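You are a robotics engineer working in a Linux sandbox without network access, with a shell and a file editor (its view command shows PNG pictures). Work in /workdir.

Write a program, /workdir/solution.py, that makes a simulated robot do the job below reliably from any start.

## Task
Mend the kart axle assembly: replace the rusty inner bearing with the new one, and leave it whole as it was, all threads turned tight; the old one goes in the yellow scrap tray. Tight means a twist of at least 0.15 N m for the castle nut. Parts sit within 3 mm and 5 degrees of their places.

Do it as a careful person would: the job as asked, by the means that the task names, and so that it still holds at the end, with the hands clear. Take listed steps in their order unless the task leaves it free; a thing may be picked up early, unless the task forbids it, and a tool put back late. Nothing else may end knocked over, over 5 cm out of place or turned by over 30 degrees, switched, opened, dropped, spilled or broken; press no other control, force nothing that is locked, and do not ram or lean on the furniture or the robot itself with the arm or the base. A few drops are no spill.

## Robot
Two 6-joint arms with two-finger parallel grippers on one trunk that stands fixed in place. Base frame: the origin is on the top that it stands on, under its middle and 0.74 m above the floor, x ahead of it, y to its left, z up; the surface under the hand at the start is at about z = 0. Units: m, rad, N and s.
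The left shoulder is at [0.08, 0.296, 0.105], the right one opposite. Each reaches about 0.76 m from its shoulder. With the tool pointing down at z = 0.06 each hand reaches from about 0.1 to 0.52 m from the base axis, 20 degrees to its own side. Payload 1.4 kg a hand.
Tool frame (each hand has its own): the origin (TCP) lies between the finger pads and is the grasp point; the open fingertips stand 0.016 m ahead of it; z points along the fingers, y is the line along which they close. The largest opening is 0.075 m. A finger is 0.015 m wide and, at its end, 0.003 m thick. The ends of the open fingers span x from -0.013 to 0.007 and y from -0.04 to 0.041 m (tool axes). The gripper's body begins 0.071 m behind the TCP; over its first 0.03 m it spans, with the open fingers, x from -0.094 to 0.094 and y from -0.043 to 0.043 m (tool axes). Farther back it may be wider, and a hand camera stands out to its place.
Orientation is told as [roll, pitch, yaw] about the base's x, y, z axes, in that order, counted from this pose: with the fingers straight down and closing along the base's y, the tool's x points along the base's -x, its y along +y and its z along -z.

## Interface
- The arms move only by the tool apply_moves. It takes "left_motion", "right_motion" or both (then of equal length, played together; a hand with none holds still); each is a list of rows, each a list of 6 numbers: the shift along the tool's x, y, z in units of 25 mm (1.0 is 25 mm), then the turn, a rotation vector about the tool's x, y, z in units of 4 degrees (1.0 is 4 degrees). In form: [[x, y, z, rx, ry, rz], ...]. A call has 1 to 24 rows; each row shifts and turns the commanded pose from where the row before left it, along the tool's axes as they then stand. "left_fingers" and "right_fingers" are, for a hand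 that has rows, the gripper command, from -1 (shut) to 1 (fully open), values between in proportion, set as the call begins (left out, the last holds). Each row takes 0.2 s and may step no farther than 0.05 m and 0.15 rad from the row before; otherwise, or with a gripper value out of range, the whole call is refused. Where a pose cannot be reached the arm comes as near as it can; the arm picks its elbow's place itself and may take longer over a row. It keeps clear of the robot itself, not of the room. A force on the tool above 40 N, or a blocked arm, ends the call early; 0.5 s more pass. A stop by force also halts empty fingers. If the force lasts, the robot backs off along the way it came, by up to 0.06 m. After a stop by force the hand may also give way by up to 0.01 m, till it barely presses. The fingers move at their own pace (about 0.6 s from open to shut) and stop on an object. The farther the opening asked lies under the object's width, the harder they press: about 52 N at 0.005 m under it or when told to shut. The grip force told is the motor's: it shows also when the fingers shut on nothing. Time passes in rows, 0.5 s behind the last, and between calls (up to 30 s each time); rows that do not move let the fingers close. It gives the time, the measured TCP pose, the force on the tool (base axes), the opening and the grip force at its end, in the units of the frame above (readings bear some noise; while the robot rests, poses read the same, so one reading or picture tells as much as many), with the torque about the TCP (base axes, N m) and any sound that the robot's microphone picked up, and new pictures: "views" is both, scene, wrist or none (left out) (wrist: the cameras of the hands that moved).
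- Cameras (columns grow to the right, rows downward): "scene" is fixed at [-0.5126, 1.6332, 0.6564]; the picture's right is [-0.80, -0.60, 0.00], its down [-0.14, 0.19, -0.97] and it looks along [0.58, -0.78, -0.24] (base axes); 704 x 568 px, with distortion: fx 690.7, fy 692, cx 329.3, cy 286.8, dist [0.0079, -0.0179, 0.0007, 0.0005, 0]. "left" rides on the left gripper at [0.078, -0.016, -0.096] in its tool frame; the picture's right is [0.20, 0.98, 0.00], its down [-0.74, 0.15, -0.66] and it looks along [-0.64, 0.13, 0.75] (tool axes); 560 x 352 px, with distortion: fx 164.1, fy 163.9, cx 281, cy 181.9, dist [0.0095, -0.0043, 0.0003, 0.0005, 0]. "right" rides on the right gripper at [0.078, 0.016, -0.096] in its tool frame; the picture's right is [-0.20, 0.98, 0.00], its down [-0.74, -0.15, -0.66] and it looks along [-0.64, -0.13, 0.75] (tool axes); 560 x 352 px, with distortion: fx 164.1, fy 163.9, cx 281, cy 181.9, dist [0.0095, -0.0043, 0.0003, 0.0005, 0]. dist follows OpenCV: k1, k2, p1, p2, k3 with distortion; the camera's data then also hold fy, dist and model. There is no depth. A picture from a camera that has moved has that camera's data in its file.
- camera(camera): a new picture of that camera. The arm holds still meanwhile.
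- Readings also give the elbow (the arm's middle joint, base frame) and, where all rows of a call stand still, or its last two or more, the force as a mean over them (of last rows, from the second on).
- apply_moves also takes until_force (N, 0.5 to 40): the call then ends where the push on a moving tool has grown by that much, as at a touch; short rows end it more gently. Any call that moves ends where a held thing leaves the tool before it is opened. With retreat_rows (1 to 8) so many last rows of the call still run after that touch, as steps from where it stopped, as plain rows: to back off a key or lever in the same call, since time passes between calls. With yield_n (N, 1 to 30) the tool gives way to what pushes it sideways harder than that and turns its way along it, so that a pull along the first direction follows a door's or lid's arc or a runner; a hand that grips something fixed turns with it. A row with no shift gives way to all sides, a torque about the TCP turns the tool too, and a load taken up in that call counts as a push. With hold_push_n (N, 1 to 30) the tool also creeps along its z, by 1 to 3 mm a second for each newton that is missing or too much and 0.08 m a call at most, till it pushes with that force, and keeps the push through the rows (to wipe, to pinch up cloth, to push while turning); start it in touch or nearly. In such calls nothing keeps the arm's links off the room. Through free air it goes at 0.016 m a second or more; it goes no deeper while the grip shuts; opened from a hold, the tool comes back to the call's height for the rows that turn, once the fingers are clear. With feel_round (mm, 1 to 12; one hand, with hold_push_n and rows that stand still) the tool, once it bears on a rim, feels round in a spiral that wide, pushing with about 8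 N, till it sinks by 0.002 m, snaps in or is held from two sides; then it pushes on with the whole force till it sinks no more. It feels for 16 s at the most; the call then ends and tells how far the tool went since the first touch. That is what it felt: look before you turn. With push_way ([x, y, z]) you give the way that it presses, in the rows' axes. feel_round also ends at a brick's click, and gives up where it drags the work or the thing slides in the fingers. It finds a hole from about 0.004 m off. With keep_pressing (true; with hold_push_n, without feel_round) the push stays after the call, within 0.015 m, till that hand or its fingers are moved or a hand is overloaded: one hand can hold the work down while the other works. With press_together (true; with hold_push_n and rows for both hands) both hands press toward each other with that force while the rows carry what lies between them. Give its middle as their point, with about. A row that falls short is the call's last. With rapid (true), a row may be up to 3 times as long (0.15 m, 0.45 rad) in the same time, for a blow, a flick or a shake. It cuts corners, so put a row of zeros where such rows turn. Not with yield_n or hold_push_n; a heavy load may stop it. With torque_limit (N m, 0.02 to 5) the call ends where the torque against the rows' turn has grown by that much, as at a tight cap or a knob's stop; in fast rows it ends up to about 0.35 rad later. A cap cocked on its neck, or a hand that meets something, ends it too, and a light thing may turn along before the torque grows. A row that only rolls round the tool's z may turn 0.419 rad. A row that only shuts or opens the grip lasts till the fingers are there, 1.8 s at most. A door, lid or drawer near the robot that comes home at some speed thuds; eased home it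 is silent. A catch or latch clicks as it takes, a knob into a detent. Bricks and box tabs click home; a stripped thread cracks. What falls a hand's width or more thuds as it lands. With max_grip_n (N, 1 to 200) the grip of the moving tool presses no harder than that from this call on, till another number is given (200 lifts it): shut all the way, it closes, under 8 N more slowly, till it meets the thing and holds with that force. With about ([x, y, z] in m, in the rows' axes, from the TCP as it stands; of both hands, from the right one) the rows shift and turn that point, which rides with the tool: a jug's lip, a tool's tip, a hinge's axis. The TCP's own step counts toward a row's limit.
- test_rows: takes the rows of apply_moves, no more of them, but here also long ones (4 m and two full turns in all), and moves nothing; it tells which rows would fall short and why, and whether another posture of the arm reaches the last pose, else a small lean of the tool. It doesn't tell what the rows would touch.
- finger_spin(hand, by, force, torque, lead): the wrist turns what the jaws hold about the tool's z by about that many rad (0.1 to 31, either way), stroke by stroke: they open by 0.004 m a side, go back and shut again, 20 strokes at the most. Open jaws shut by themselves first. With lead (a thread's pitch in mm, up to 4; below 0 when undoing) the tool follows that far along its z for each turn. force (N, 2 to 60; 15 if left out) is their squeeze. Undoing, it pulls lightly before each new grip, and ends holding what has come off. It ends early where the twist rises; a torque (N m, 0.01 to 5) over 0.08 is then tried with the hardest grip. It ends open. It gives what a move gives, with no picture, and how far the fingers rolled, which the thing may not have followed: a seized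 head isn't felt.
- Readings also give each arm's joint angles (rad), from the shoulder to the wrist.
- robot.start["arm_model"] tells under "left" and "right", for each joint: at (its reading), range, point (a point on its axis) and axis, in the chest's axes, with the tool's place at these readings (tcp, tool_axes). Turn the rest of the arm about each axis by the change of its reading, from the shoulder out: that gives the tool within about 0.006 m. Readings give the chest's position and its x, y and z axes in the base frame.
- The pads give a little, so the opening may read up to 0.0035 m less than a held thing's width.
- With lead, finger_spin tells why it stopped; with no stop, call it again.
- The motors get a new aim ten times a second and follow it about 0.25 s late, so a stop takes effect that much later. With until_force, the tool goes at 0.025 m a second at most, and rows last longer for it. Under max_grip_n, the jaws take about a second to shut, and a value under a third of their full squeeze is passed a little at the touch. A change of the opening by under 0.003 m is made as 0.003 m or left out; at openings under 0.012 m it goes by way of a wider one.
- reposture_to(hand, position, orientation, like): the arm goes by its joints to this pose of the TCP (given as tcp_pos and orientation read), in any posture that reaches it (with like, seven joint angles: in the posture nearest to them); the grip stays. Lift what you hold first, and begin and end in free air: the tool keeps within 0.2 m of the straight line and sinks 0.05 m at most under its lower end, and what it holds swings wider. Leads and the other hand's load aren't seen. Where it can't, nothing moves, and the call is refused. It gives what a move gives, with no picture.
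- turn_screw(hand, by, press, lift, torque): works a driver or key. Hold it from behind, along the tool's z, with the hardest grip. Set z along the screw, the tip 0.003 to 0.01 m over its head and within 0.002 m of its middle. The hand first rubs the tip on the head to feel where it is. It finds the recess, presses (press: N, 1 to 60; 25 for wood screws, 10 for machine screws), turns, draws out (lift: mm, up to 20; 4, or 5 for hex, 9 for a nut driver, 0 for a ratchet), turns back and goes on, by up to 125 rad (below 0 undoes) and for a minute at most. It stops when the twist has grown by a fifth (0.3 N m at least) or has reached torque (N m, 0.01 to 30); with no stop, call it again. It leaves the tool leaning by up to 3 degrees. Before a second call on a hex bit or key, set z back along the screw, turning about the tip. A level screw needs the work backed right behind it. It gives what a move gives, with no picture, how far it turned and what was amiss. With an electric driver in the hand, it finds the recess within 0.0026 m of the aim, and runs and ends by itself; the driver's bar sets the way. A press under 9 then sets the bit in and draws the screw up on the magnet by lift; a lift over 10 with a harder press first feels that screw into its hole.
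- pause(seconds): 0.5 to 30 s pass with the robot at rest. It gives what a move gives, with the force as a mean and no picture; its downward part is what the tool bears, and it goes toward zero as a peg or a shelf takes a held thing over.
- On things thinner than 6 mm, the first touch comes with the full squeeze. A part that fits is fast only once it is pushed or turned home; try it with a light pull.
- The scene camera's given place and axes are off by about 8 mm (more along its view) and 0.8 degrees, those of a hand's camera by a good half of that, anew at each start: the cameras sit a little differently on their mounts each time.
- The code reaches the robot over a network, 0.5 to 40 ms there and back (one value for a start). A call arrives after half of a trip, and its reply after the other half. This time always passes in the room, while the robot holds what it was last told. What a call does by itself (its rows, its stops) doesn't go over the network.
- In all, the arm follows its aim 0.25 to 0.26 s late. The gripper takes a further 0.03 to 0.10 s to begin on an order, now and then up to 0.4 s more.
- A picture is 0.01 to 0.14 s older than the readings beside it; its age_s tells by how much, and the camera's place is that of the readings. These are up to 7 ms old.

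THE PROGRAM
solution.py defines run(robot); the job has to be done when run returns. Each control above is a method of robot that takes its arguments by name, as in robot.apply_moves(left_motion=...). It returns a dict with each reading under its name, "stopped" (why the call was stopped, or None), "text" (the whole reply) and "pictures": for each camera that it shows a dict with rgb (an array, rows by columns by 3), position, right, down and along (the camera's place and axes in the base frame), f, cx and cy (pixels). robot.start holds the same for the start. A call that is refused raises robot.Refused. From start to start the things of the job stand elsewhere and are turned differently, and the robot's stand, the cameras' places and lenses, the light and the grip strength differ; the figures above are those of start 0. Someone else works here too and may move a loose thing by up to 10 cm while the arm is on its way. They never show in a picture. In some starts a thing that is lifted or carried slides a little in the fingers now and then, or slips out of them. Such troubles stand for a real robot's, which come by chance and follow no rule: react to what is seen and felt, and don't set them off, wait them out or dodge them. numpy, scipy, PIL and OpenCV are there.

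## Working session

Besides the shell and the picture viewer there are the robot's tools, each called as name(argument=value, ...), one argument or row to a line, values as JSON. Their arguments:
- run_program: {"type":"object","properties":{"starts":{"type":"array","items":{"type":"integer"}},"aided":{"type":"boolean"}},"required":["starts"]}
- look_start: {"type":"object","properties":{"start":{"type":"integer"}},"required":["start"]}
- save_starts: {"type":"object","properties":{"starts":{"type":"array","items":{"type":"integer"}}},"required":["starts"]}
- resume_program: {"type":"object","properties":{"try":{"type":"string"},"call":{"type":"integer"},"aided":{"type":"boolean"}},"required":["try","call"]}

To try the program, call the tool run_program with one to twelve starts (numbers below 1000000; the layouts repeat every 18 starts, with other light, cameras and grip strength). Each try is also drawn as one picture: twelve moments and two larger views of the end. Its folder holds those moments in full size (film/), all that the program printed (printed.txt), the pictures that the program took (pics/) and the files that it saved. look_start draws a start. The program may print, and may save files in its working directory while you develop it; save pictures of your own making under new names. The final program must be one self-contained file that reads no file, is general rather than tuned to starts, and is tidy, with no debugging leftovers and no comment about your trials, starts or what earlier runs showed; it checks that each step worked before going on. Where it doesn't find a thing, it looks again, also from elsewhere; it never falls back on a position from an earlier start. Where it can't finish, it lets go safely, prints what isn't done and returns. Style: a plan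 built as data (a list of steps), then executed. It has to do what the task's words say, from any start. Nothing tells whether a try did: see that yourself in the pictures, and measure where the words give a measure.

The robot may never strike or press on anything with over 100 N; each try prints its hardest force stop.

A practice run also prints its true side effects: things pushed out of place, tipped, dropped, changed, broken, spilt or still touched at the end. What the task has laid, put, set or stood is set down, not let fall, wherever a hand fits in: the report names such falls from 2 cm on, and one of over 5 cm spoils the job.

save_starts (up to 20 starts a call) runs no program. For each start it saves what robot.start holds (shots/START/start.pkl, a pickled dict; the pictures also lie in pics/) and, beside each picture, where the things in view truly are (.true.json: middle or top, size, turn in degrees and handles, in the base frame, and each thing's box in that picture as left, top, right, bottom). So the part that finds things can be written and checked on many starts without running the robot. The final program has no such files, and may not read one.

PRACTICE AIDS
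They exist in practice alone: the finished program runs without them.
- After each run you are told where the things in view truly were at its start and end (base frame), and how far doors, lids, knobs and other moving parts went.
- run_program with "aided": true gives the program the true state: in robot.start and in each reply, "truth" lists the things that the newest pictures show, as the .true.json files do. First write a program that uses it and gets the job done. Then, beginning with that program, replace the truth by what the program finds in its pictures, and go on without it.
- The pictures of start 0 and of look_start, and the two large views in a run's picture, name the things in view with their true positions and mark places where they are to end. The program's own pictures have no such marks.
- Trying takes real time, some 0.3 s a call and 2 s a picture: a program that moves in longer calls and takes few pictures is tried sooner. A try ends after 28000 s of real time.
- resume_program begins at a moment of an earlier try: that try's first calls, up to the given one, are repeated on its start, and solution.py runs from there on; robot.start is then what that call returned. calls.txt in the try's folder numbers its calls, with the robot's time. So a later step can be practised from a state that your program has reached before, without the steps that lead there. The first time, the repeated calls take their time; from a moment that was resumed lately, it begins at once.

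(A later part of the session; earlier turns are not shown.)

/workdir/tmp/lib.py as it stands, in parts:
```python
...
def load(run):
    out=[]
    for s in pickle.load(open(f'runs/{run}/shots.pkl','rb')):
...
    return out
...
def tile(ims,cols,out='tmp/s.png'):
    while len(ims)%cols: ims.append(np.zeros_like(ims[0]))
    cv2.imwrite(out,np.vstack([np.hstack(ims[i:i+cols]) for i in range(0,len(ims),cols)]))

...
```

```bash
cd /workdir; cat dev/e11.py dev/e12.py tmp/lib.py tmp/sheet.py; ls runs/016_start1 runs/016_start1/* | head -60; nproc; free -g
```

```text
def run(robot):
    k=Kit(robot); h=k.h
    def tries(name,height):
        for d in (0*k.u,0.0015*k.u,-0.003*k.u,0.003*k.v,-0.005*k.v):
            top=k.at.shifted(d+UP*height)
            h.move(top.shifted(UP*0.008),top,step=0.008); h.trim(top,0.0006)
            z0=h.pose().p[2]; fall=0
            while fall<height+0.006:
                k.rise(-0.005,0.0025); fall+=0.005
                if h.pose().p[2]-(z0-fall)>0.009: break
            e=h.pose().minus(k.at); heard=[l for l in h.reply['text'].split('\n') if 'heard' in l]
            h.picture(); print(name[:8],mm([d@k.u,d@k.v]),'->',mm([e[:3]@k.u,e[:3]@k.v,e[2]]),k.T(name),*heard)
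            k.rise(fall+0.005,0.006)
    k.take('dust cap',0.103,OPEN,0.16); tries('dust cap',0.022); k.rise(0.03); k.park('dust cap',(0.15,-0.06),0.018,OPEN)
    k.unscrew(); k.park('castle nut',(0.10,-0.13),0.000,0.04)
    k.take('axle collar',0.1022,0.04,0.145); tries('axle collar',0.03); k.park('axle collar',(0.05,-0.19),0.0012,0.04)
    k.take('flanged outer bearing',0.0942,0.055,0.15); tries('flanged outer bearing',0.046); k.park('flanged outer bearing',(0.005,-0.13),0.0092,0.055)
    k.take('kart hub',0.068,0.066,0.165); tries('kart hub',0.055); h.move(k.G((0,0),0.165),step=0.008); k.park('kart hub',(-0.04,0.13),0.030,0.066)
    k.drums[:]=[(0,0,0.022,0,0.125)]
    k.take('bearing spacer tube',0.069,0.04,0.16); tries('bearing spacer tube',0.083); k.park('bearing spacer tube',(-0.12,-0.02),0.021,0.04)
    k.take('rusty inner bearing',0.037,0.056,0.14,0.5); tries('rusty inner bearing',0.095)
    k.park('rusty inner bearing',(0.1,0.06),0.001,0.052,0.5)
    for xy,z,dy in [((-0.1,-0.12),0.15,0),((0.0,-0.17),0.15,0.5),((0.03,-0.1),0.17,-0.3),((-0.1,0.0),0.15,0.2),((0.0,0.0),0.17,0),((0.08,0.0),0.14,0.6),((-0.06,0.06),0.15,-1.2)]:
        y=math.atan2(*(np.array(xy)-h.foot()[:2])[::-1])+dy
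        h.move(k.G(xy,z,y),opening=OPEN); w=h.picture(); w.tag='survey'; h.sight(w,k.drums,False)
    dump()
def run(robot):
    k=Kit(robot); h=k.h; G=k.G
    heard=lambda: [l for l in h.reply['text'].split('\n') if 'heard' in l or 'stopped' in l]
    ya,yb=0,math.radians(120)
    def twist(z,y0,n,d):
        for i in range(1,n+1):
            h.move(G((0,0),z,y0-d*i)); p=h.pose()
            note('cmd',round(math.degrees(d*i)),'got',dg(y0-math.atan2(-p.R[0,1],p.R[1,1])),'T',h.reading('ft_torque')[2],'w',mm(h.width),*heard())
            if heard(): break
    k.take('dust cap',0.103,OPEN,0.13)
    if abs(k.H[1]+0.07)>0.01:
        h.move(k.at.shifted(UP*0.012)); h.trim(k.at.shifted(UP*0.012))
        for i in range(12):
            k.rise(-0.004,0.002); note('press',mm(h.pose().p[2]-k.at.p[2]),mm(h.read_pose().p[2]-h.command.p[2]),h.reading('force'),*heard())
            if heard() or h.reading('force')[2]>28: break
        h.picture(); note(k.T('dust cap'))
        h.move(k.at)
    h.move(G((0,0),0.16),step=0.005); note('off',*heard()); k.park('dust cap',(0.13,-0.09),0.018,OPEN)
    if abs(k.H[1]+0.07)>0.01:
        h.move(G((0,0),0.145,yb),opening=0.036); h.move(G((0,0),0.112,yb),step=0.008); h.trim(G((0,0),0.112,yb)); h.set_fingers(0)
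        twist(0.112,yb,22,math.radians(2)); h.picture(); note(k.T('castle nut')); dump(); return
    k.unscrew()
    for d in (0.003*k.v,-0.002*k.u,0*k.u):
        h.move(G(d,0.135,yb),G(d,0.127,yb),step=0.008); h.trim(G(d,0.127,yb)); k.rise(-0.014,0.002); h.picture(); note('on',mm(d),mm(k.low()),k.T('castle nut'))
        h.move(*[G(d,0.113,y) for y in np.linspace(yb,ya,16)[1:]],step=0.03); h.picture(); note('turned',mm(k.low()),k.T('castle nut'),*heard())
        h.move(G(d,0.128,ya),step=0.005); h.picture(); note('pull',mm(k.low()),k.T('castle nut'))
        if d.any(): h.move(*[G((0,0),0.124,y) for y in np.linspace(ya,yb+0.2,17)[1:]],step=0.03); h.move(G((0,0),0.135,yb)); note('off',mm(k.low()))
    if k.low()>0.123: dump(); return
    for n in range(1,20):
        z=max(0.112,0.1175-n*0.0005)
        h.move(G((0,0),z,ya)); h.set_fingers(0.036); h.move(*[G((0,0),z,y) for y in np.linspace(ya,yb,16)[1:]],step=0.03); h.trim(G((0,0),z,yb),0.001,1); h.set_fingers(0)
        ok=h.move(*[G((0,0),z-0.001,y) for y in np.linspace(yb,ya,16 if n<15 else 49)[1:]],step=0.03,torque_limit=0.3)
        p=h.pose(); note(n,ok,dg(math.atan2(-p.R[0,1],p.R[1,1])),h.reading('ft_torque'),mm(h.width),*heard())
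        if not ok: h.picture(); note(k.T('castle nut')); twist(z,math.atan2(-p.R[0,1],p.R[1,1]),5,math.radians(1.5)); break
    dump()
import pickle
exec(open('dev/p1.py').read()); exec(open('dev/p2.py').read()); exec(open('dev/p2b.py').read())
np.set_printoptions(suppress=True,linewidth=200)
def load(run):
    out=[]
    for s in pickle.load(open(f'runs/{run}/shots.pkl','rb')):
        v=View.__new__(View); v.image=s['rgb'].astype(np.float32); v.K=s['K']; v.dist=s['dist']; v.pose=v.given=Pose(s['p']*1.0033+UP*0.0027 if int(run[:3])<=16 else s['p'],s['R']); v.blocked=s['blocked']
        v.known_slopes={}; v.seat=Pose(*s['seat']); v.truth=s['truth']; v.width=s['width']; v.tag=s['tag']; v.n=s['n']; out.append(v)
    return out
def rect(v,xy,z0,z1,w=0.03,S=6,grid=True):
    d=unit(at(xy,0)-at(v.pose.p,0)); s=np.cross(d,UP)
    U,Z=np.meshgrid(np.arange(-w*1000*S,w*1000*S)/S/1000,np.arange(z1*1000*S,z0*1000*S,-1)/S/1000)
    P=at(xy,0)+U[...,None]*s+Z[...,None]*UP
    g=v.project(P).astype(np.float32)
    im=cv2.remap(v.image[:,:,::-1],g[...,0],g[...,1],cv2.INTER_CUBIC)
    im=(255*(np.clip(im,0,255)/255)**0.7).astype(np.uint8)
    if grid:
        for z in np.arange(np.ceil(z0*100),z1*100):
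            y=int((z1-z/100)*1000*S); cv2.putText(im,str(int(z*10)),(2,y),0,0.4,(0,255,255),1)
            for u in np.arange(-w*1000,w*1000,5): cv2.circle(im,(int((u+w*1000)*S),y),1,(0,255,0),-1)
    return im

NAMES={'dust cap':CAP,'castle nut':NUT,'axle collar':COLLAR,'flanged outer bearing':OUTER,'kart hub':HUB,'bearing spacer tube':SPACER,'rusty inner bearing':OLD,'new bearing':NEW}
def truths(v,H):
    return {NAMES[t['name']]:(at(np.array(t['centre'])-H,t['foot_top_z'][0]),t['tilt']) for t in v.truth if t['name'] in NAMES and 'centre' in t}
def overlay(v,part,pose,w=45,S=3,label=''):
    P,_=part.outline(pose.inverse()(v.pose.p)); px=v.project(pose(P)); c=np.clip(px.mean(0),0,[559,351]).astype(int)
    im=cv2.copyMakeBorder((255*(v.image[:,:,::-1]/255)**0.7).astype(np.uint8),w,w,w,w,0)[c[1]:c[1]+2*w,c[0]:c[0]+2*w]
    im=cv2.resize(im,None,fx=S,fy=S,interpolation=cv2.INTER_CUBIC)
    for p in px: cv2.circle(im,tuple(((p-c+w+.5)*S).astype(int)),1,(0,255,0),-1)
    cv2.putText(im,label,(3,12),0,0.42,(0,255,255),1); return im
def tile(ims,cols,out='tmp/s.png'):
    while len(ims)%cols: ims.append(np.zeros_like(ims[0]))
    cv2.imwrite(out,np.vstack([np.hstack(ims[i:i+cols]) for i in range(0,len(ims),cols)]))

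RUNS=(('015_start1',[0.265,-0.07,0]),('016_start6',[0.215,-0.02,0]),('016_start1',[0.265,-0.07,0]),('013_start1',[0.265,-0.07,0]))
XY=((1,0,0),(0,1,0))
def table_cases(part,runs=RUNS,far=0.33):
    for run,H in runs:
        for v in CACHE.setdefault(run,None) or CACHE.__setitem__(run,load(run)) or CACHE[run]:
            T=truths(v,np.array(H))
            if part in T and T[part][0][2]<0.002 and T[part][1]<2 and np.linalg.norm(v.pose.p-T[part][0])<far and v.shows(v.project(T[part][0]+circle(part.radius,part.height,12))).mean()>0.9 and v.n>9 and not v.tag.startswith(('held','over','grip')):
                if not hidden(v.pose.p,T[part][0][None],[(0,0,0.05,0,0.136)]).any(): yield v,T[part][0]
CACHE={}
def errs(part,cases):
    out=[]
    for v,p in cases:
        q,a=fit_part(v,part,Pose(p+[0.002,-0.003,0]),0.012,XY); d=unit(at(p-v.pose.p,0)); e=(q.p-p)*1000; out.append([e@d,np.cross(UP,d)@e,a])
    return np.array(out)
import sys, glob, cv2, numpy as np
# sheet.py out cols scale files...
out, cols, sc = sys.argv[1], int(sys.argv[2]), float(sys.argv[3])
ims=[]
for f in sys.argv[4:]:
    im=cv2.imread(f); im=cv2.resize(im,None,fx=sc,fy=sc,interpolation=cv2.INTER_CUBIC if sc>1 else cv2.INTER_AREA)
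    cv2.putText(im,f.split('/')[-1][:-4],(5,15),0,0.5,(0,255,255),1); ims.append(im)
h=max(i.shape[0] for i in ims); w=max(i.shape[1] for i in ims)
ims=[cv2.copyMakeBorder(i,0,h-i.shape[0],0,w-i.shape[1],0) for i in ims]
while len(ims)%cols: ims.append(np.zeros_like(ims[0]))
cv2.imwrite(out,np.vstack([np.hstack(ims[i:i+cols]) for i in range(0,len(ims),cols)]))
runs/016_start1/calls.txt
runs/016_start1/film.png
runs/016_start1/printed.txt
runs/016_start1/raw.pkl
runs/016_start1/shots.pkl
runs/016_start1/solution.py
runs/016_start1/trace.txt

runs/016_start1:
calls.txt
film
film.png
pics
printed.txt
raw.pkl
shots.pkl
solution.py
trace.txt

runs/016_start1/film:
00_0s.png
01_24s.png
02_46s.png
03_69s.png
04_94s.png
05_120s.png
06_168s.png
07_210s.png
08_260s.png
09_325s.png
10_405s.png
11_504s.png

runs/016_start1/pics:
000_left.json
000_left.png
000_right.json
000_right.png
000_scene.json
000_scene.png
005_right.json
005_right.png
007_right.json
007_right.png
009_right.json
009_right.png
012_right.json
012_right.png
015_right.json
015_right.png
017_right.json
017_right.png
020_right.json
020_right.png
022_right.json
022_right.png
025_right.json
025_right.png
027_right.json
027_right.png
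2
               total        used        free      shared  buff/cache   available
Mem:               3           0           3           0           0           3
Swap:              0           0           0
```

View /workdir/start0/pics/000_scene.png

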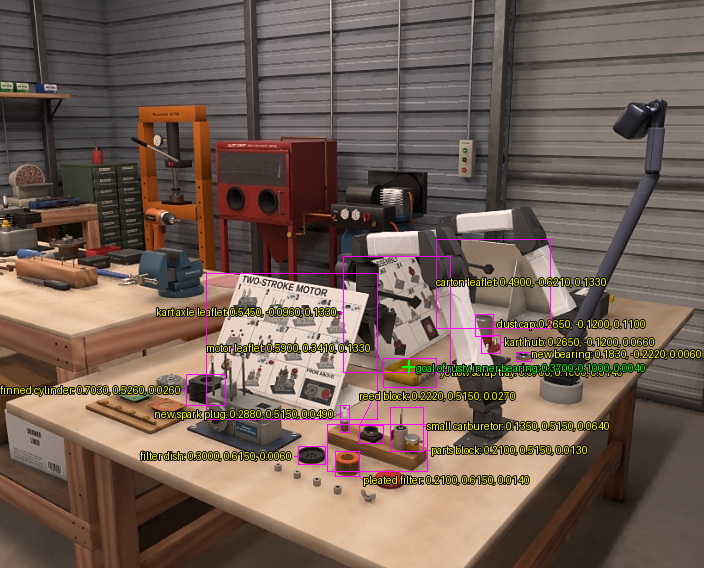

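View /workdir/start0/pics/000_right.png

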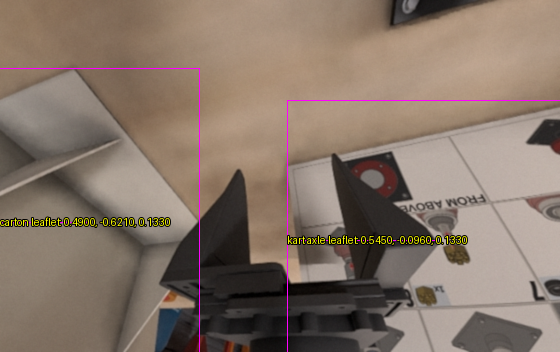

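```bash
cd /workdir; ls shots/0 shots/0/pics 2>/dev/null; python3 - <<'E'
import json,glob,numpy as np
for s in range(18):
    T={}
    for f in glob.glob(f'shots/{s}/**/*.true.json',recursive=True):
        d=json.load(open(f))
        d=d if isinstance(d,list) else d.get('things',d)
        for t in d:
            if 'centre' in t: T[t['name']]=t
    if s==0:
        for t in T.values(): print({k:v for k,v in t.items() if k!='box'})
    H=np.array(T['kart hub']['centre']) if 'kart hub' in T else np.array(T['dust cap']['centre'])
    n=T.get('new bearing')
    tr=T.get('yellow scrap tray')
    print(s,H[:2],'new',None if not n else (np.round(n['centre'][:2],3),np.round(np.array(n['centre'][:2])-H[:2],3)),'tray',tr and (np.round(np.array(tr['centre'][:2])-H[:2],3),tr['yaw']), 'hubyaw',T.get('kart hub',{}).get('yaw'))
E
```

```text
shots/0:
pics
start.pkl

shots/0/pics:
000_left.json
000_left.png
000_left.true.json
000_right.json
000_right.png
000_right.true.json
000_scene.json
000_scene.png
000_scene.true.json
{'name': 'new bearing', 'centre': [0.183, -0.222, 0.006], 'size': [0.042, 0.042, 0.012], 'yaw': 43.0, 'tilt': 0, 'foot_top_z': [0.0, 0.012]}
{'name': 'kart hub', 'centre': [0.265, -0.12, 0.066], 'size': [0.1, 0.095, 0.055], 'yaw': -90.0, 'tilt': 0, 'foot_top_z': [0.038, 0.093]}
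{'name': 'dust cap', 'centre': [0.265, -0.12, 0.11], 'size': [0.052, 0.052, 0.05], 'yaw': -90.0, 'tilt': 0, 'foot_top_z': [0.085, 0.136]}
{'name': 'yellow scrap tray', 'centre': [0.37, 0.1, 0.014], 'size': [0.12, 0.1, 0.028], 'yaw': -90.0, 'tilt': 0, 'foot_top_z': [0.0, 0.028]}
{'name': 'kart axle leaflet', 'centre': [0.545, -0.096, 0.133], 'size': [0.42, 0.193, 0.265], 'yaw': -87.0, 'tilt': 0, 'foot_top_z': [0.0, 0.265]}
{'name': 'motor leaflet', 'centre': [0.59, 0.341, 0.133], 'size': [0.42, 0.193, 0.265], 'yaw': 180.0, 'tilt': 0, 'foot_top_z': [0.0, 0.265]}
{'name': 'new spark plug', 'centre': [0.288, 0.515, 0.049], 'size': [0.018, 0.016, 0.066], 'yaw': 180.0, 'tilt': 0, 'foot_top_z': [0.016, 0.082]}
{'name': 'carton leaflet', 'centre': [0.49, -0.621, 0.133], 'size': [0.42, 0.193, 0.265], 'yaw': 0.0, 'tilt': 0, 'foot_top_z': [0.0, 0.265]}
{'name': 'reed block', 'centre': [0.222, 0.515, 0.027], 'size': [0.042, 0.036, 0.041], 'yaw': 180.0, 'tilt': 0, 'foot_top_z': [0.006, 0.047]}
{'name': 'parts block', 'centre': [0.21, 0.515, 0.013], 'size': [0.21, 0.06, 0.026], 'yaw': 180.0, 'tilt': 0, 'foot_top_z': [0.0, 0.026]}
{'name': 'small carburetor', 'centre': [0.135, 0.515, 0.064], 'size': [0.071, 0.03, 0.095], 'yaw': 180.0, 'tilt': 0, 'foot_top_z': [0.016, 0.111]}
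{'name': 'filter dish', 'centre': [0.3, 0.615, 0.006], 'size': [0.056, 0.056, 0.011], 'yaw': 180.0, 'tilt': 0, 'foot_top_z': [0.0, 0.011]}
{'name': 'finned cylinder', 'centre': [0.703, 0.526, 0.026], 'size': [0.094, 0.058, 0.052], 'yaw': -174.0, 'tilt': 0, 'foot_top_z': [0.0, 0.052]}
{'name': 'pleated filter', 'centre': [0.21, 0.615, 0.014], 'size': [0.047, 0.045, 0.028], 'yaw': 180.0, 'tilt': 0, 'foot_top_z': [0.0, 0.028]}
0 [ 0.265 -0.12 ] new (array([ 0.183, -0.222]), array([-0.082, -0.102])) tray (array([0.105, 0.22 ]), -90.0) hubyaw -90.0
1 [ 0.265 -0.07 ] new (array([ 0.124, -0.026]), array([-0.141,  0.044])) tray (array([0.105, 0.22 ]), -90.0) hubyaw -90.0
2 [0.315 0.03 ] new (array([ 0.43 , -0.232]), array([ 0.115, -0.262])) tray (array([0.105, 0.22 ]), -90.0) hubyaw -90.0
3 [ 0.165 -0.07 ] new (array([0.105, 0.057]), array([-0.06 ,  0.127])) tray (array([0.105, 0.22 ]), -90.0) hubyaw -90.0
4 [ 0.315 -0.07 ] new (array([ 0.351, -0.28 ]), array([ 0.036, -0.21 ])) tray (array([0.105, 0.22 ]), -90.0) hubyaw -90.0
5 [0.315 0.03 ] new (array([ 0.378, -0.106]), array([ 0.063, -0.136])) tray (array([0.105, 0.22 ]), -90.0) hubyaw -90.0
6 [ 0.215 -0.02 ] new (array([ 0.203, -0.173]), array([-0.012, -0.153])) tray (array([0.105, 0.22 ]), -90.0) hubyaw -90.0
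7 [ 0.315 -0.12 ] new (array([ 0.435, -0.226]), array([ 0.12 , -0.106])) tray (array([0.105, 0.22 ]), -90.0) hubyaw -90.0
8 [ 0.315 -0.02 ] new (array([ 0.39 , -0.125]), array([ 0.075, -0.105])) tray (array([0.105, 0.22 ]), -90.0) hubyaw -90.0
9 [0.215 0.03 ] new (array([0.111, 0.151]), array([-0.104,  0.121])) tray (array([0.105, 0.22 ]), -90.0) hubyaw -90.0
10 [ 0.315 -0.07 ] new (array([ 0.292, -0.249]), array([-0.023, -0.179])) tray (array([0.105, 0.22 ]), -90.0) hubyaw -90.0
11 [0.315 0.03 ] new None tray (array([0.105, 0.22 ]), -90.0) hubyaw -90.0
12 [0.215 0.03 ] new (array([0.349, 0.128]), array([0.134, 0.098])) tray (array([0.105, 0.22 ]), -90.0) hubyaw -90.0
13 [ 0.265 -0.02 ] new (array([ 0.379, -0.145]), array([ 0.114, -0.125])) tray (array([0.105, 0.22 ]), -90.0) hubyaw -90.0
14 [ 0.315 -0.12 ] new (array([ 0.353, -0.287]), array([ 0.038, -0.167])) tray (array([0.105, 0.22 ]), -90.0) hubyaw -90.0
15 [0.265 0.03 ] new (array([ 0.283, -0.065]), array([ 0.018, -0.095])) tray (array([0.105, 0.22 ]), -90.0) hubyaw -90.0
16 [ 0.215 -0.12 ] new (array([ 0.085, -0.146]), array([-0.13 , -0.026])) tray (array([0.105, 0.22 ]), -90.0) hubyaw -90.0
17 [0.315 0.08 ] new (array([ 0.417, -0.163]), array([ 0.102, -0.243])) tray (array([0.105, 0.22 ]), -90.0) hubyaw -90.0
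```

```bash
cd /workdir; python3 - <<'E'
exec(open('tmp/lib.py').read())
V=load('015_start1')
print([(v.n,v.tag) for v in V])
ims=[]
for v in [v for v in V if v.tag=='survey'][:4]+V[3:5]:
    ims.append(v.image[:,:,::-1].astype(np.uint8).copy())
tile(ims,2)
E
```

```text
[(4, ''), (6, ''), (8, ''), (11, ''), (13, ''), (15, ''), (17, ''), (19, ''), (21, ''), (23, ''), (25, 'before dust cap'), (34, 'grip dust cap'), (36, 'over dust cap'), (46, ''), (56, ''), (66, ''), (75, ''), (85, ''), (89, 'held dust cap'), (94, 'parked dust cap'), (97, ''), (194, 'over castle nut'), (196, 'held castle nut'), (201, 'parked castle nut'), (204, 'before axle collar'), (213, 'grip axle collar'), (215, 'over axle collar'), (227, ''), (240, ''), (256, ''), (269, ''), (281, ''), (284, 'held axle collar'), (289, 'parked axle collar'), (292, 'before flanged outer bearing'), (301, 'grip flanged outer bearing'), (303, 'over flanged outer bearing'), (321, ''), (340, ''), (359, ''), (370, ''), (382, ''), (385, 'held flanged outer bearing'), (390, 'parked flanged outer bearing'), (393, 'before kart hub'), (402, 'grip kart hub'), (404, 'over kart hub'), (424, ''), (445, ''), (466, ''), (480, ''), (494, ''), (498, 'held kart hub'), (503, 'parked kart hub'), (506, 'before bearing spacer tube'), (512, 'grip bearing spacer tube'), (514, 'over bearing spacer tube'), (538, ''), (564, ''), (590, ''), (613, ''), (636, ''), (639, 'held bearing spacer tube'), (644, 'parked bearing spacer tube'), (647, 'before rusty inner bearing'), (652, 'grip rusty inner bearing'), (654, 'over rusty inner bearing'), (682, ''), (711, ''), (737, ''), (762, ''), (791, ''), (794, 'held rusty inner bearing'), (799, 'parked rusty inner bearing'), (802, 'survey'), (804, 'survey'), (806, 'survey'), (808, 'survey'), (810, 'survey'),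 (812, 'survey'), (814, 'survey')]
```

View /workdir/tmp/s.png

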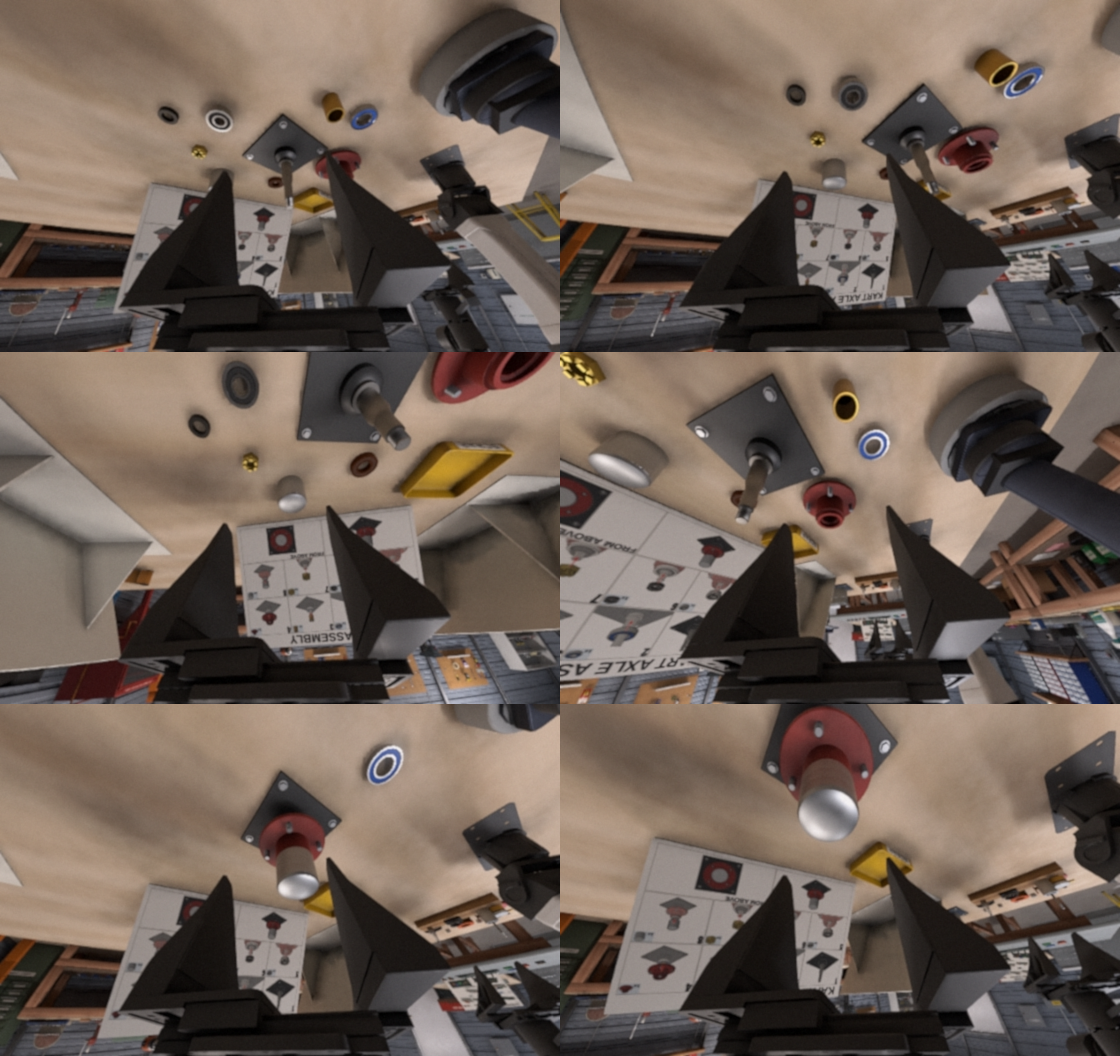

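```bash
cd /workdir; sed -n 24,75p runs/016_start6/trace.txt | cut -c1-230; echo; tail -42 runs/016_start1/trace.txt | cut -c1-250
```

```text
24 r 28.1 at [  0.   -2.3 158.4] yaw 61.05 lag [ 1.  -0.6  4.1] [ 0.5 -0.3  0. ] F [-0.9, -1.5, 0.2] T [-0.02, 0.0, -0.05] w 75.1 [1, 1.0] right joints allow a turn about the tool's z of: [2.269, -2.094]
25 r picture
26 r 29.6 at [ -0.4  -1.9 129.3] yaw 61.06 lag [ 0.5 -0.3  2. ] [-0.2  0.   0.1] F [1.2, 1.3, 2.8] T [-0.08, 0.02, 0.0] w 75.1 [3] right joints allow a turn about the tool's z of: [2.269, -2.094]
27 r 30.8 at [ -0.6  -1.3 118.7] yaw 61.05 lag [0.3 0.3 1.4] [-0.1  0.   0. ] F [0.9, 0.6, 0.8] T [-0.03, 0.02, 0.0] w 75.1 [3] right joints allow a turn about the tool's z of: [2.269, -2.094]
28 r 31.5 at [ -0.7  -1.5 117.6] yaw 61.05 lag [0.3 0.4 1.5] [-0.2  0.   0.1] F [1.0, 1.5, 1.6] T [-0.06, 0.03, 0.02] w 75.1 [1] right joints allow a turn about the tool's z of: [2.269, -2.094]
29 r 32.9 at [ -1.1  -1.4 117.6] yaw 61.22 lag [0.5 0.1 1.5] [-0.1 -0.   0.1] F [1.1, 0.5, 2.1] T [-0.05, 0.08, 0.03] w 50.9 [1, 200, -1.0] right joints allow a turn about the tool's z of: [2.269, -2.094]
# dust cap width 50.9 err 0.4 103.4
30 r picture
31 r 34.5 at [ -1.3  -2.5 140. ] yaw 61.19 lag [ 0.  -1.3 -4.3] [-0.7  0.3  0.1] F [-0.8, -1.5, -2.8] T [0.03, -0.02, -0.05] w 50.9 [5] right joints allow a turn about the tool's z of: [2.269, -2.094] | heard: pop
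32 r picture
33 r 35.2 at [ -0.4  -1.  128.7] yaw 61.25 lag [ 0.3  0.5 -0.9] [-0.5  0.2  0.1] F [1.5, 4.8, 1.4] T [-0.06, 0.0, 0.0] w 50.9 [1] right joints allow a turn about the tool's z of: [2.269, -2.094]
34 r 35.9 at [ -0.6  -1.7 128.3] yaw 61.11 lag [ 0.1  0.5 -2.1] [-0.6  0.2  0.1] F [2.3, 3.1, 1.2] T [-0.01, 0.03, 0.02] w 50.9 [1] right joints allow a turn about the tool's z of: [2.269, -2.094]
35 r 36.7 at [ -0.4  -1.8 128.3] yaw 61.14 lag [ 0.6  0.3 -3.1] [-0.7  0.2  0. ] F [1.4, 1.7, -0.1] T [-0.03, 0.01, 0.01] w 50.9 [1] right joints allow a turn about the tool's z of: [2.269, -2.094]
36 r 37.4 at [ -0.6  -2.  128.8] yaw 61.11 lag [ 1.  -0.2 -3.7] [-0.8  0.2 -0.1] F [1.0, 1.8, -1.5] T [0.04, -0.02, 0.04] w 50.9 [1] right joints allow a turn about the tool's z of: [2.269, -2.094]
37 r 38.1 at [ -1.1  -1.8 129.1] yaw 61.14 lag [ 0.8 -0.4 -4.1] [-0.8  0.4 -0.1] F [0.8, 1.1, -1.0] T [-0.02, 0.0, 0.01] w 50.9 [1] right joints allow a turn about the tool's z of: [2.269, -2.094]
38 r 38.9 at [ -1.2  -1.6 129.2] yaw 61.14 lag [ 0.7 -0.5 -4.4] [-0.8  0.6 -0.2] F [1.3, 0.7, -0.5] T [0.01, -0.05, 0.02] w 50.9 [1] right joints allow a turn about the tool's z of: [2.269, -2.094]
39 r 40.0 at [ -1.2  -1.4 127.9] yaw 61.14 lag [ 0.7 -0.3 -1.7] [-0.7  0.5 -0.2] F [1.8, 2.8, 0.5] T [-0.03, 0.0, 0.01] w 50.9 [3] right joints allow a turn about the tool's z of: [2.269, -2.094]
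# press 10.3 -1.7 [1.8, 2.8, 0.5]
40 r 41.1 at [ -0.8  -1.7 124.4] yaw 61.14 lag [ 1.  -0.6 -1.2] [-0.6  0.4 -0.2] F [2.3, 1.9, 1.4] T [-0.08, -0.03, 0.0] w 50.9 [3] right joints allow a turn about the tool's z of: [2.269, -2.094]
# press 6.8 -1.2 [2.3, 1.9, 1.4]
41 r 42.2 at [ -1.2  -2.4 120.1] yaw 61.12 lag [ 0.6 -1.3 -1.5] [-0.8  0.5 -0.2] F [1.5, 2.3, 1.6] T [-0.06, 0.01, 0.0] w 50.9 [3] right joints allow a turn about the tool's z of: [2.269, -2.094]
# press 2.5 -1.5 [1.5, 2.3, 1.6]
42 r 43.4 at [ -1.1  -2.6 118.9] yaw 61.18 lag [ 0.7 -1.5  1.3] [-0.5  0.3 -0.2] F [1.1, 1.4, 2.9] T [-0.1, 0.05, 0.04] w 50.9 [3] right joints allow a turn about the tool's z of: [2.269, -2.094]
# press 1.3 1.3 [1.1, 1.4, 2.9]
43 r 44.6 at [ -1.6  -2.7 118.6] yaw 61.15 lag [-0.1 -1.4  4.9] [ 0.  -0.  -0.1] F [2.4, 3.0, 5.5] T [-0.1, 0.09, 0.04] w 50.9 [3] right joints allow a turn about the tool's z of: [2.269, -2.094]
# press 1.0 4.9 [2.4, 3.0, 5.5]
44 r 45.7 at [ -1.7  -2.5 118.1] yaw 61.16 lag [ 0.5 -1.5  8.4] [ 0.2 -0.1 -0.2] F [0.9, 1.9, 8.2] T [-0.11, 0.11, -0.01] w 50.9 [3] right joints allow a turn about the tool's z of: [2.269, -2.094]
# press 0.5 8.4 [0.9, 1.9, 8.2]
45 r 46.8 at [ -1.4  -2.7 117.9] yaw 61.13 lag [ 0.2 -1.3 12.2] [ 0.5 -0.4 -0.2] F [2.2, 1.1, 8.7] T [-0.14, 0.11, 0.01] w 50.9 [3] right joints allow a turn about the tool's z of: [2.269, -2.094]
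# press 0.3 12.2 [2.2, 1.1, 8.7]
46 r 48.0 at [ -1.3  -3.1 117.9] yaw 61.08 lag [ 0.3 -1.7 16.1] [ 1.1 -0.7 -0.2] F [-0.1, -1.4, 9.8] T [-0.19, 0.15, -0.05] w 50.9 [3] right joints allow a turn about the tool's z of: [2.269, -2.094]
# press 0.3 16.1 [-0.1, -1.4, 9.8]
47 r 49.1 at [ -1.3  -2.3 116.4] yaw 61.1 lag [ 0.3 -0.8 18.6] [ 1.2 -0.8 -0.2] F [2.3, 1.1, 12.7] T [-0.29, 0.2, 0.06] w 50.9 [3] right joints allow a turn about the tool's z of: [2.269, -2.094] | heard: snap
# press -1.2 18.6 [2.3, 1.1, 12.7] heard: snap
48 r picture
# ([-1.0, -1.0], np.float64(85.0), -90.0, 0)
49 r 49.8 at [ -0.7  -0.6 117.6] yaw 61.28 lag [ 0.8  0.5 -0. ] [ 0.8 -0.5 -0.1] F [-2.3, -4.7, -4.2] T [0.15, -0.09, 0.05] w 50.9 [1] right joints allow a turn about the tool's z of: [2.269, -2.094]
50 r 52.8 at [ -1.1  -1.8 169.2] yaw 61.29 lag [ 0.2 -0.6 -5.1] [-0.6  0.2  0.2] F [-0.6, -0.5, -2.0] T [0.03, -0.04, 0.0] w 50.9 [12] right joints allow a turn about the tool's z of: [2.269, -2.094] | heard: pop
# off heard: pop
51 r 54.7 at [125.2 -92.3 168.2] yaw 33.44 lag [-3.2 -1.3 -1. ] [-0.2  0.2  0.4] F [-4.0, -2.6, -3.1] T [-0.01, -0.01, 0.04] w 50.9 [7] right joints allow a turn about the tool's z of: [2.094, -2.094]
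52 r picture
53 r 56.3 at [128.9 -90.2  51.1] yaw 33.12 lag [0.3 1.1 3.9] [ 0.2 -0.4  0.2] F [0.4, 0.4, 2.9] T [-0.05, 0.05, 0.04] w 50.9 [5] right joints allow a turn about the tool's z of: [2.094, -2.094]
54 r 58.0 at [128.3 -90.7  32.8] yaw 33.21 lag [-0.   0.4  5.6] [ 0.1 -0.2  0.2] F [-1.7, 0.2, 2.8] T [-0.09, 0.07, -0.03] w 50.9 [6] right joints allow a turn about the tool's z of: [2.094, -2.094]
55 r 58.9 at [129.  -90.9  31.8] yaw 33.07 lag [0.3 0.8 4.6] [ 0.2 -0.4  0.2] F [0.4, 0.3, 1.1] T [-0.04, 0.03, -0.01] w 74.9 [1, 200, 1.0] right joints allow a turn about the tool's z of: [2.094, -2.094]
56 r 60.0 at [127.  -91.7  77.2] yaw 33.21 lag [-1.2 -1.2 -4.9] [-0.3  0.4  0.1] F [0.3, 0.7, -2.6] T [0.02, -0.08, 0.02] w 74.9 [3] right joints allow a turn about the tool's z of: [2.094, -2.094]
57 r picture
# dust cap parked 0.6 [130. -90.] ([130.0, -88.0], np.float64(0.0), -117.0, 0)
58 r 61.2 at [128.4 -90.6 153.4] yaw 33.18 lag [ 0.1  0.1 -0.8] [ 0.2 -0.4  0.1] F [-3.8, -1.6, -2.4] T [0.05, -0.02, 0.02] w 74.9 [3] right joints allow a turn about the tool's z of: [2.094, -2.094]
59 r 64.3 at [  3.7  -4.3 159.4] yaw 119.22 lag [ 1.6 -2.1  0.1] [-0.2 -0.  -0.6] F [-3.1, -2.5, -3.9] T [0.02, -0.02, -0.07] w 35.8 [13, -0.040000000000000036] right joints allow a turn about the tool's z of: [3.316, -0.873]
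60 r 65.9 at [  2.8  -1.8 125. ] yaw 119.58 lag [ 1.9 -0.3 -1.2] [-0.4  0.1 -0.4] F [3.1, 3.0, 2.1] T [-0.08, 0.01, 0.0] w 35.8 [5] right joints allow a turn about the tool's z of: [3.316, -0.873]
61 r 66.6 at [  1.5  -1.3 125.9] yaw 119.81 lag [ 2.2  0.1 -1.2] [-0.6  0.1 -0.5] F [3.8, 3.0, 0.8] T [0.03, -0.02, -0.05] w 35.8 [1] right joints allow a turn about the tool's z of: [3.316, -0.873]
62 r 67.3 at [  1.4  -1.3 125.7] yaw 119.81 lag [ 2.5  0.4 -1.7] [-0.7  0.1 -0.7] F [2.8, 2.8, 1.2] T [-0.04, -0.04, -0.03] w 35.8 [1] right joints allow a turn about the tool's z of: [3.316, -0.873]

275 r 437.9 at [ -1.3  -0.8 126.1] yaw 0.08 lag [ 0.6 -0.8  0.1] [ 0.3 -0.2  0.1] F [-1.3, -2.7, -2.0] T [0.01, 0.01, -0.01] w 36.1 [1, 200, -0.040000000000000036] right joints allow a turn about the tool's z of: [1.047, -3.142]
276 r 441.5 at [ -1.3  -2.2 126.6] yaw 119.87 lag [-1.2 -1.3  0.4] [-0.2 -0.1 -0.4] F [-4.3, -5.0, -4.0] T [0.04, 0.0, -0.07] w 36.1 [15] right joints allow a turn about the tool's z of: [3.491, -0.698]
277 r 442.2 at [ -0.5  -1.5 126.5] yaw 120.22 lag [-2.  -1.2  0.6] [-0.2 -0.2 -0.2] F [-1.1, -1.7, -1.4] T [-0.02, -0.03, -0.04] w 36.1 [1] right joints allow a turn about the tool's z of: [3.491, -0.698]
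278 r 443.2 at [ -0.1  -1.2 126.5] yaw 120.06 lag [-1.6 -0.9  0.7] [-0.  -0.2 -0.3] F [-2.2, -1.9, 0.2] T [-0.02, -0.07, -0.05] w 23.1 [1, 200, -1.0] right joints allow a turn about the tool's z of: [3.491, -0.698]
279 r 448.8 at [ -0.   -0.5 126.7] yaw 60.57 lag [2.4 1.9 2.2] [-3.  -2.9 60.6] F [2.0, 2.5, 3.2] T [-0.04, 0.0, 0.07] w 23.1 [24, 0.3] right joints allow a turn about the tool's z of: [2.269, -1.92]
280 r 454.2 at [  0.3   0.6 126.4] yaw 0.27 lag [1.2 1.4 1.5] [ 0.7 -0.5  0.5] F [1.1, 0.1, 0.5] T [0.0, 0.05, 0.12] w 23.1 [24, 0.3] right joints allow a turn about the tool's z of: [1.047, -3.142]
# 15 True 0.27 [0.0, 0.05, 0.12] 23.1
281 r 454.9 at [  0.2   0.8 126.3] yaw 0.05 lag [2.2 0.7 0.4] [ 0.6 -0.5  0. ] F [-0.5, -2.3, 1.0] T [0.05, 0.03, 0.08] w 23.1 [1] right joints allow a turn about the tool's z of: [1.047, -3.142]
282 r 455.6 at [ -0.8  -0.3 126.3] yaw 0.18 lag [ 1.1 -0.4  0.3] [ 0.4 -0.2  0.2] F [-1.0, -2.5, -2.6] T [0.05, -0.04, 0.06] w 36.1 [1, 200, -0.040000000000000036] right joints allow a turn about the tool's z of: [1.047, -3.142]
283 r 459.3 at [ -0.4  -1.7 125.7] yaw 119.82 lag [-0.3 -0.9 -0.4] [-0.1 -0.2 -0.5] F [-1.6, -0.4, -0.4] T [0.02, -0.02, -0.07] w 36.1 [15] right joints allow a turn about the tool's z of: [3.491, -0.698]
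284 r 460.0 at [  0.4  -1.  126.5] yaw 120.13 lag [-0.5 -0.3 -0.1] [-0.  -0.1 -0.3] F [-0.5, 0.0, -0.5] T [-0.05, -0.02, -0.07] w 36.1 [1] right joints allow a turn about the tool's z of: [3.491, -0.698]
285 r 460.9 at [  0.   -1.3 126.5] yaw 120.04 lag [-0.8 -0.6 -0.1] [-0.1 -0.  -0.4] F [-1.7, -0.5, 0.1] T [0.05, -0.14, -0.02] w 22.9 [1, 200, -1.0] right joints allow a turn about the tool's z of: [3.491, -0.698]
286 r 466.6 at [  0.   -0.7 126.7] yaw 60.56 lag [2.4 1.8 2.2] [-3.1 -2.8 60.5] F [1.7, 1.9, 1.1] T [-0.17, -0.06, 0.07] w 22.9 [24, 0.3] right joints allow a turn about the tool's z of: [2.269, -1.92]
287 r 471.9 at [ -0.1   0.7 126.3] yaw 0.2 lag [0.7 1.5 1.4] [ 0.7 -0.5  0.4] F [0.7, -0.6, 0.9] T [-0.13, 0.24, 0.13] w 22.9 [24, 0.3] right joints allow a turn about the tool's z of: [1.047, -3.142]
# 16 True 0.2 [-0.13, 0.24, 0.13] 22.9
288 r 472.6 at [ -0.2   0.8 126.2] yaw 0.05 lag [1.7 0.8 0.4] [ 0.6 -0.5  0. ] F [-0.2, -2.3, -0.2] T [0.05, 0.08, 0.05] w 22.9 [1] right joints allow a turn about the tool's z of: [1.047, -3.142]
289 r 473.6 at [ -0.3   0.4 126.5] yaw 0.03 lag [1.6 0.4 0.6] [ 0.6 -0.5  0. ] F [-0.4, -0.8, -0.5] T [0.01, -0.02, 0.05] w 35.9 [1, 200, -0.040000000000000036] right joints allow a turn about the tool's z of: [1.047, -3.142]
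290 r 477.1 at [ -1.   -1.4 125.8] yaw 119.83 lag [-0.9 -0.6 -0.3] [-0.1 -0.1 -0.4] F [-2.4, -2.6, -1.4] T [0.02, 0.01, -0.03] w 35.9 [15] right joints allow a turn about the tool's z of: [3.491, -0.698]
291 r 477.9 at [ -0.2  -1.9 126.1] yaw 119.83 lag [-1.5 -1.  -0.3] [-0.2 -0.3 -0.6] F [-2.3, -1.0, -0.3] T [0.01, 0.01, -0.06] w 35.9 [1] right joints allow a turn about the tool's z of: [3.491, -0.698]
292 r 478.8 at [ -0.1  -1.6 126.3] yaw 120.04 lag [-1.3 -0.7 -0.1] [ 0.1 -0.3 -0.3] F [-2.2, -1.9, -0.4] T [-0.03, -0.06, -0.08] w 22.9 [1, 200, -1.0] right joints allow a turn about the tool's z of: [3.491, -0.698]
293 r 484.4 at [  0.3  -1.1 126.4] yaw 60.44 lag [2.7 1.3 1.9] [-3.1 -2.8 60.4] F [1.1, 2.5, 1.6] T [-0.18, -0.16, 0.07] w 22.9 [24, 0.3] right joints allow a turn about the tool's z of: [2.269, -1.92]
294 r 491.7 at [ -0.    0.7 126.2] yaw 1.47 lag [0.9 1.4 1.2] [ 0.5 -0.2  1.7] F [-0.9, -3.4, -0.5] T [0.27, -0.11, 0.33] w 22.9 [24, 0.3] right joints allow a turn about the tool's z of: [1.047, -3.142]
# 17 True 1.47 [0.27, -0.11, 0.33] 22.9
295 r 492.5 at [ -0.2   0.8 126.3] yaw 1.19 lag [1.7 0.8 0.3] [ 0.5 -0.4  1.2] F [-0.2, -3.9, 0.7] T [0.28, 0.01, 0.27] w 22.9 [1] right joints allow a turn about the tool's z of: [1.047, -3.142]
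296 r 493.4 at [ -1.9  -0.5 126. ] yaw 0.66 lag [ 0.  -0.5 -0.2] [0.2 0.  0.7] F [-0.7, -3.9, -1.6] T [0.05, -0.02, 0.06] w 35.9 [1, 200, -0.040000000000000036] right joints allow a turn about the tool's z of: [1.047, -3.142]
297 r 497.0 at [ -1.1  -1.6 125.6] yaw 120.01 lag [-1.  -0.8 -0.6] [-0.2 -0.2 -0.3] F [-3.1, -3.0, -2.2] T [0.02, -0.04, -0.08] w 35.9 [15] right joints allow a turn about the tool's z of: [3.491, -0.698]
298 r 497.7 at [  0.6  -1.8 126.4] yaw 119.97 lag [-0.8 -1.  -0.2] [-0.3 -0.5 -0.3] F [-2.0, -2.1, -1.9] T [0.01, -0.02, -0.03] w 35.9 [1] right joints allow a turn about the tool's z of: [3.491, -0.698]
299 r 498.6 at [  0.1  -1.9 126.5] yaw 119.91 lag [-1.3 -1.1 -0.2] [-0.2 -0.2 -0.4] F [-3.0, -1.9, 0.2] T [-0.05, -0.17, 0.0] w 23.1 [1, 200, -1.0] right joints allow a turn about the tool's z of: [3.491, -0.698]
300 r 500.2 at [  0.5  -2.3 126.4] yaw 117.47 lag [2.2 2.2 0.7] [ -6.9  -6.  117.5] F [-0.5, -0.1, 0.6] T [-0.02, 0.08, 0.02] w 23.1 [24, 0.3] right joints allow a turn about the tool's z of: [3.491, -0.873] | stopped in row 3 (right hand): the torqu
# 18 False 117.47 [-0.02, 0.08, 0.02] 23.1 stopped in row 3 (right hand): the torque grew by the amount asked; the commanded pose is now the measured one
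301 r picture
# ([0.0, 0.0], np.float64(111.0), -91.0, 0)
302 r 500.9 at [  0.4  -2.3 126.5] yaw 117.29 lag [-0.5 -0.6  0.2] [-0.1 -0.2  1.3] F [0.3, -0.6, 1.0] T [-0.03, 0.08, 0.36] w 23.1 [1] right joints allow a turn about the tool's z of: [3.316, -0.873]
# cmd 2 got 0.18 T 0.36 w 23.1
303 r 501.7 at [  0.3  -2.2 126.5] yaw 117.17 lag [-0.5 -0.5  0.2] [-0.2 -0.3  2.7] F [2.0, -1.1, 1.0] T [0.0, 0.2, 0.54] w 23.1 [1] right joints allow a turn about the tool's z of: [3.316, -0.873]
# cmd 3 got 0.3 T 0.54 w 23.1
304 r 502.4 at [  0.1  -2.2 126.4] yaw 117.08 lag [ 0.1 -1.   0.2] [-0.4 -0.4  3.9] F [2.0, -0.8, 0.6] T [-0.02, 0.19, 0.8] w 23.1 [1] right joints allow a turn about the tool's z of: [3.316, -0.873]
# cmd 4 got 0.39 T 0.8 w 23.1
305 r 503.1 at [  0.7  -2.7 126.5] yaw 116.45 lag [-0.7 -0.4  0.1] [-0.5 -0.5  5.1] F [3.5, -0.2, 2.1] T [-0.03, 0.13, 0.98] w 23.1 [1] right joints allow a turn about the tool's z of: [3.316, -0.873]
# cmd 6 got 1.02 T 0.98 w 23.1
306 r 503.9 at [  0.8  -2.7 126.5] yaw 115.54 lag [-0.3 -0.6  0.1] [-0.7 -0.6  5.6] F [4.2, 0.6, 3.7] T [-0.04, 0.18, 1.13] w 23.1 [1] right joints allow a turn about the tool's z of: [3.316, -0.873]
# cmd 8 got 1.93 T 1.13 w 23.1
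```

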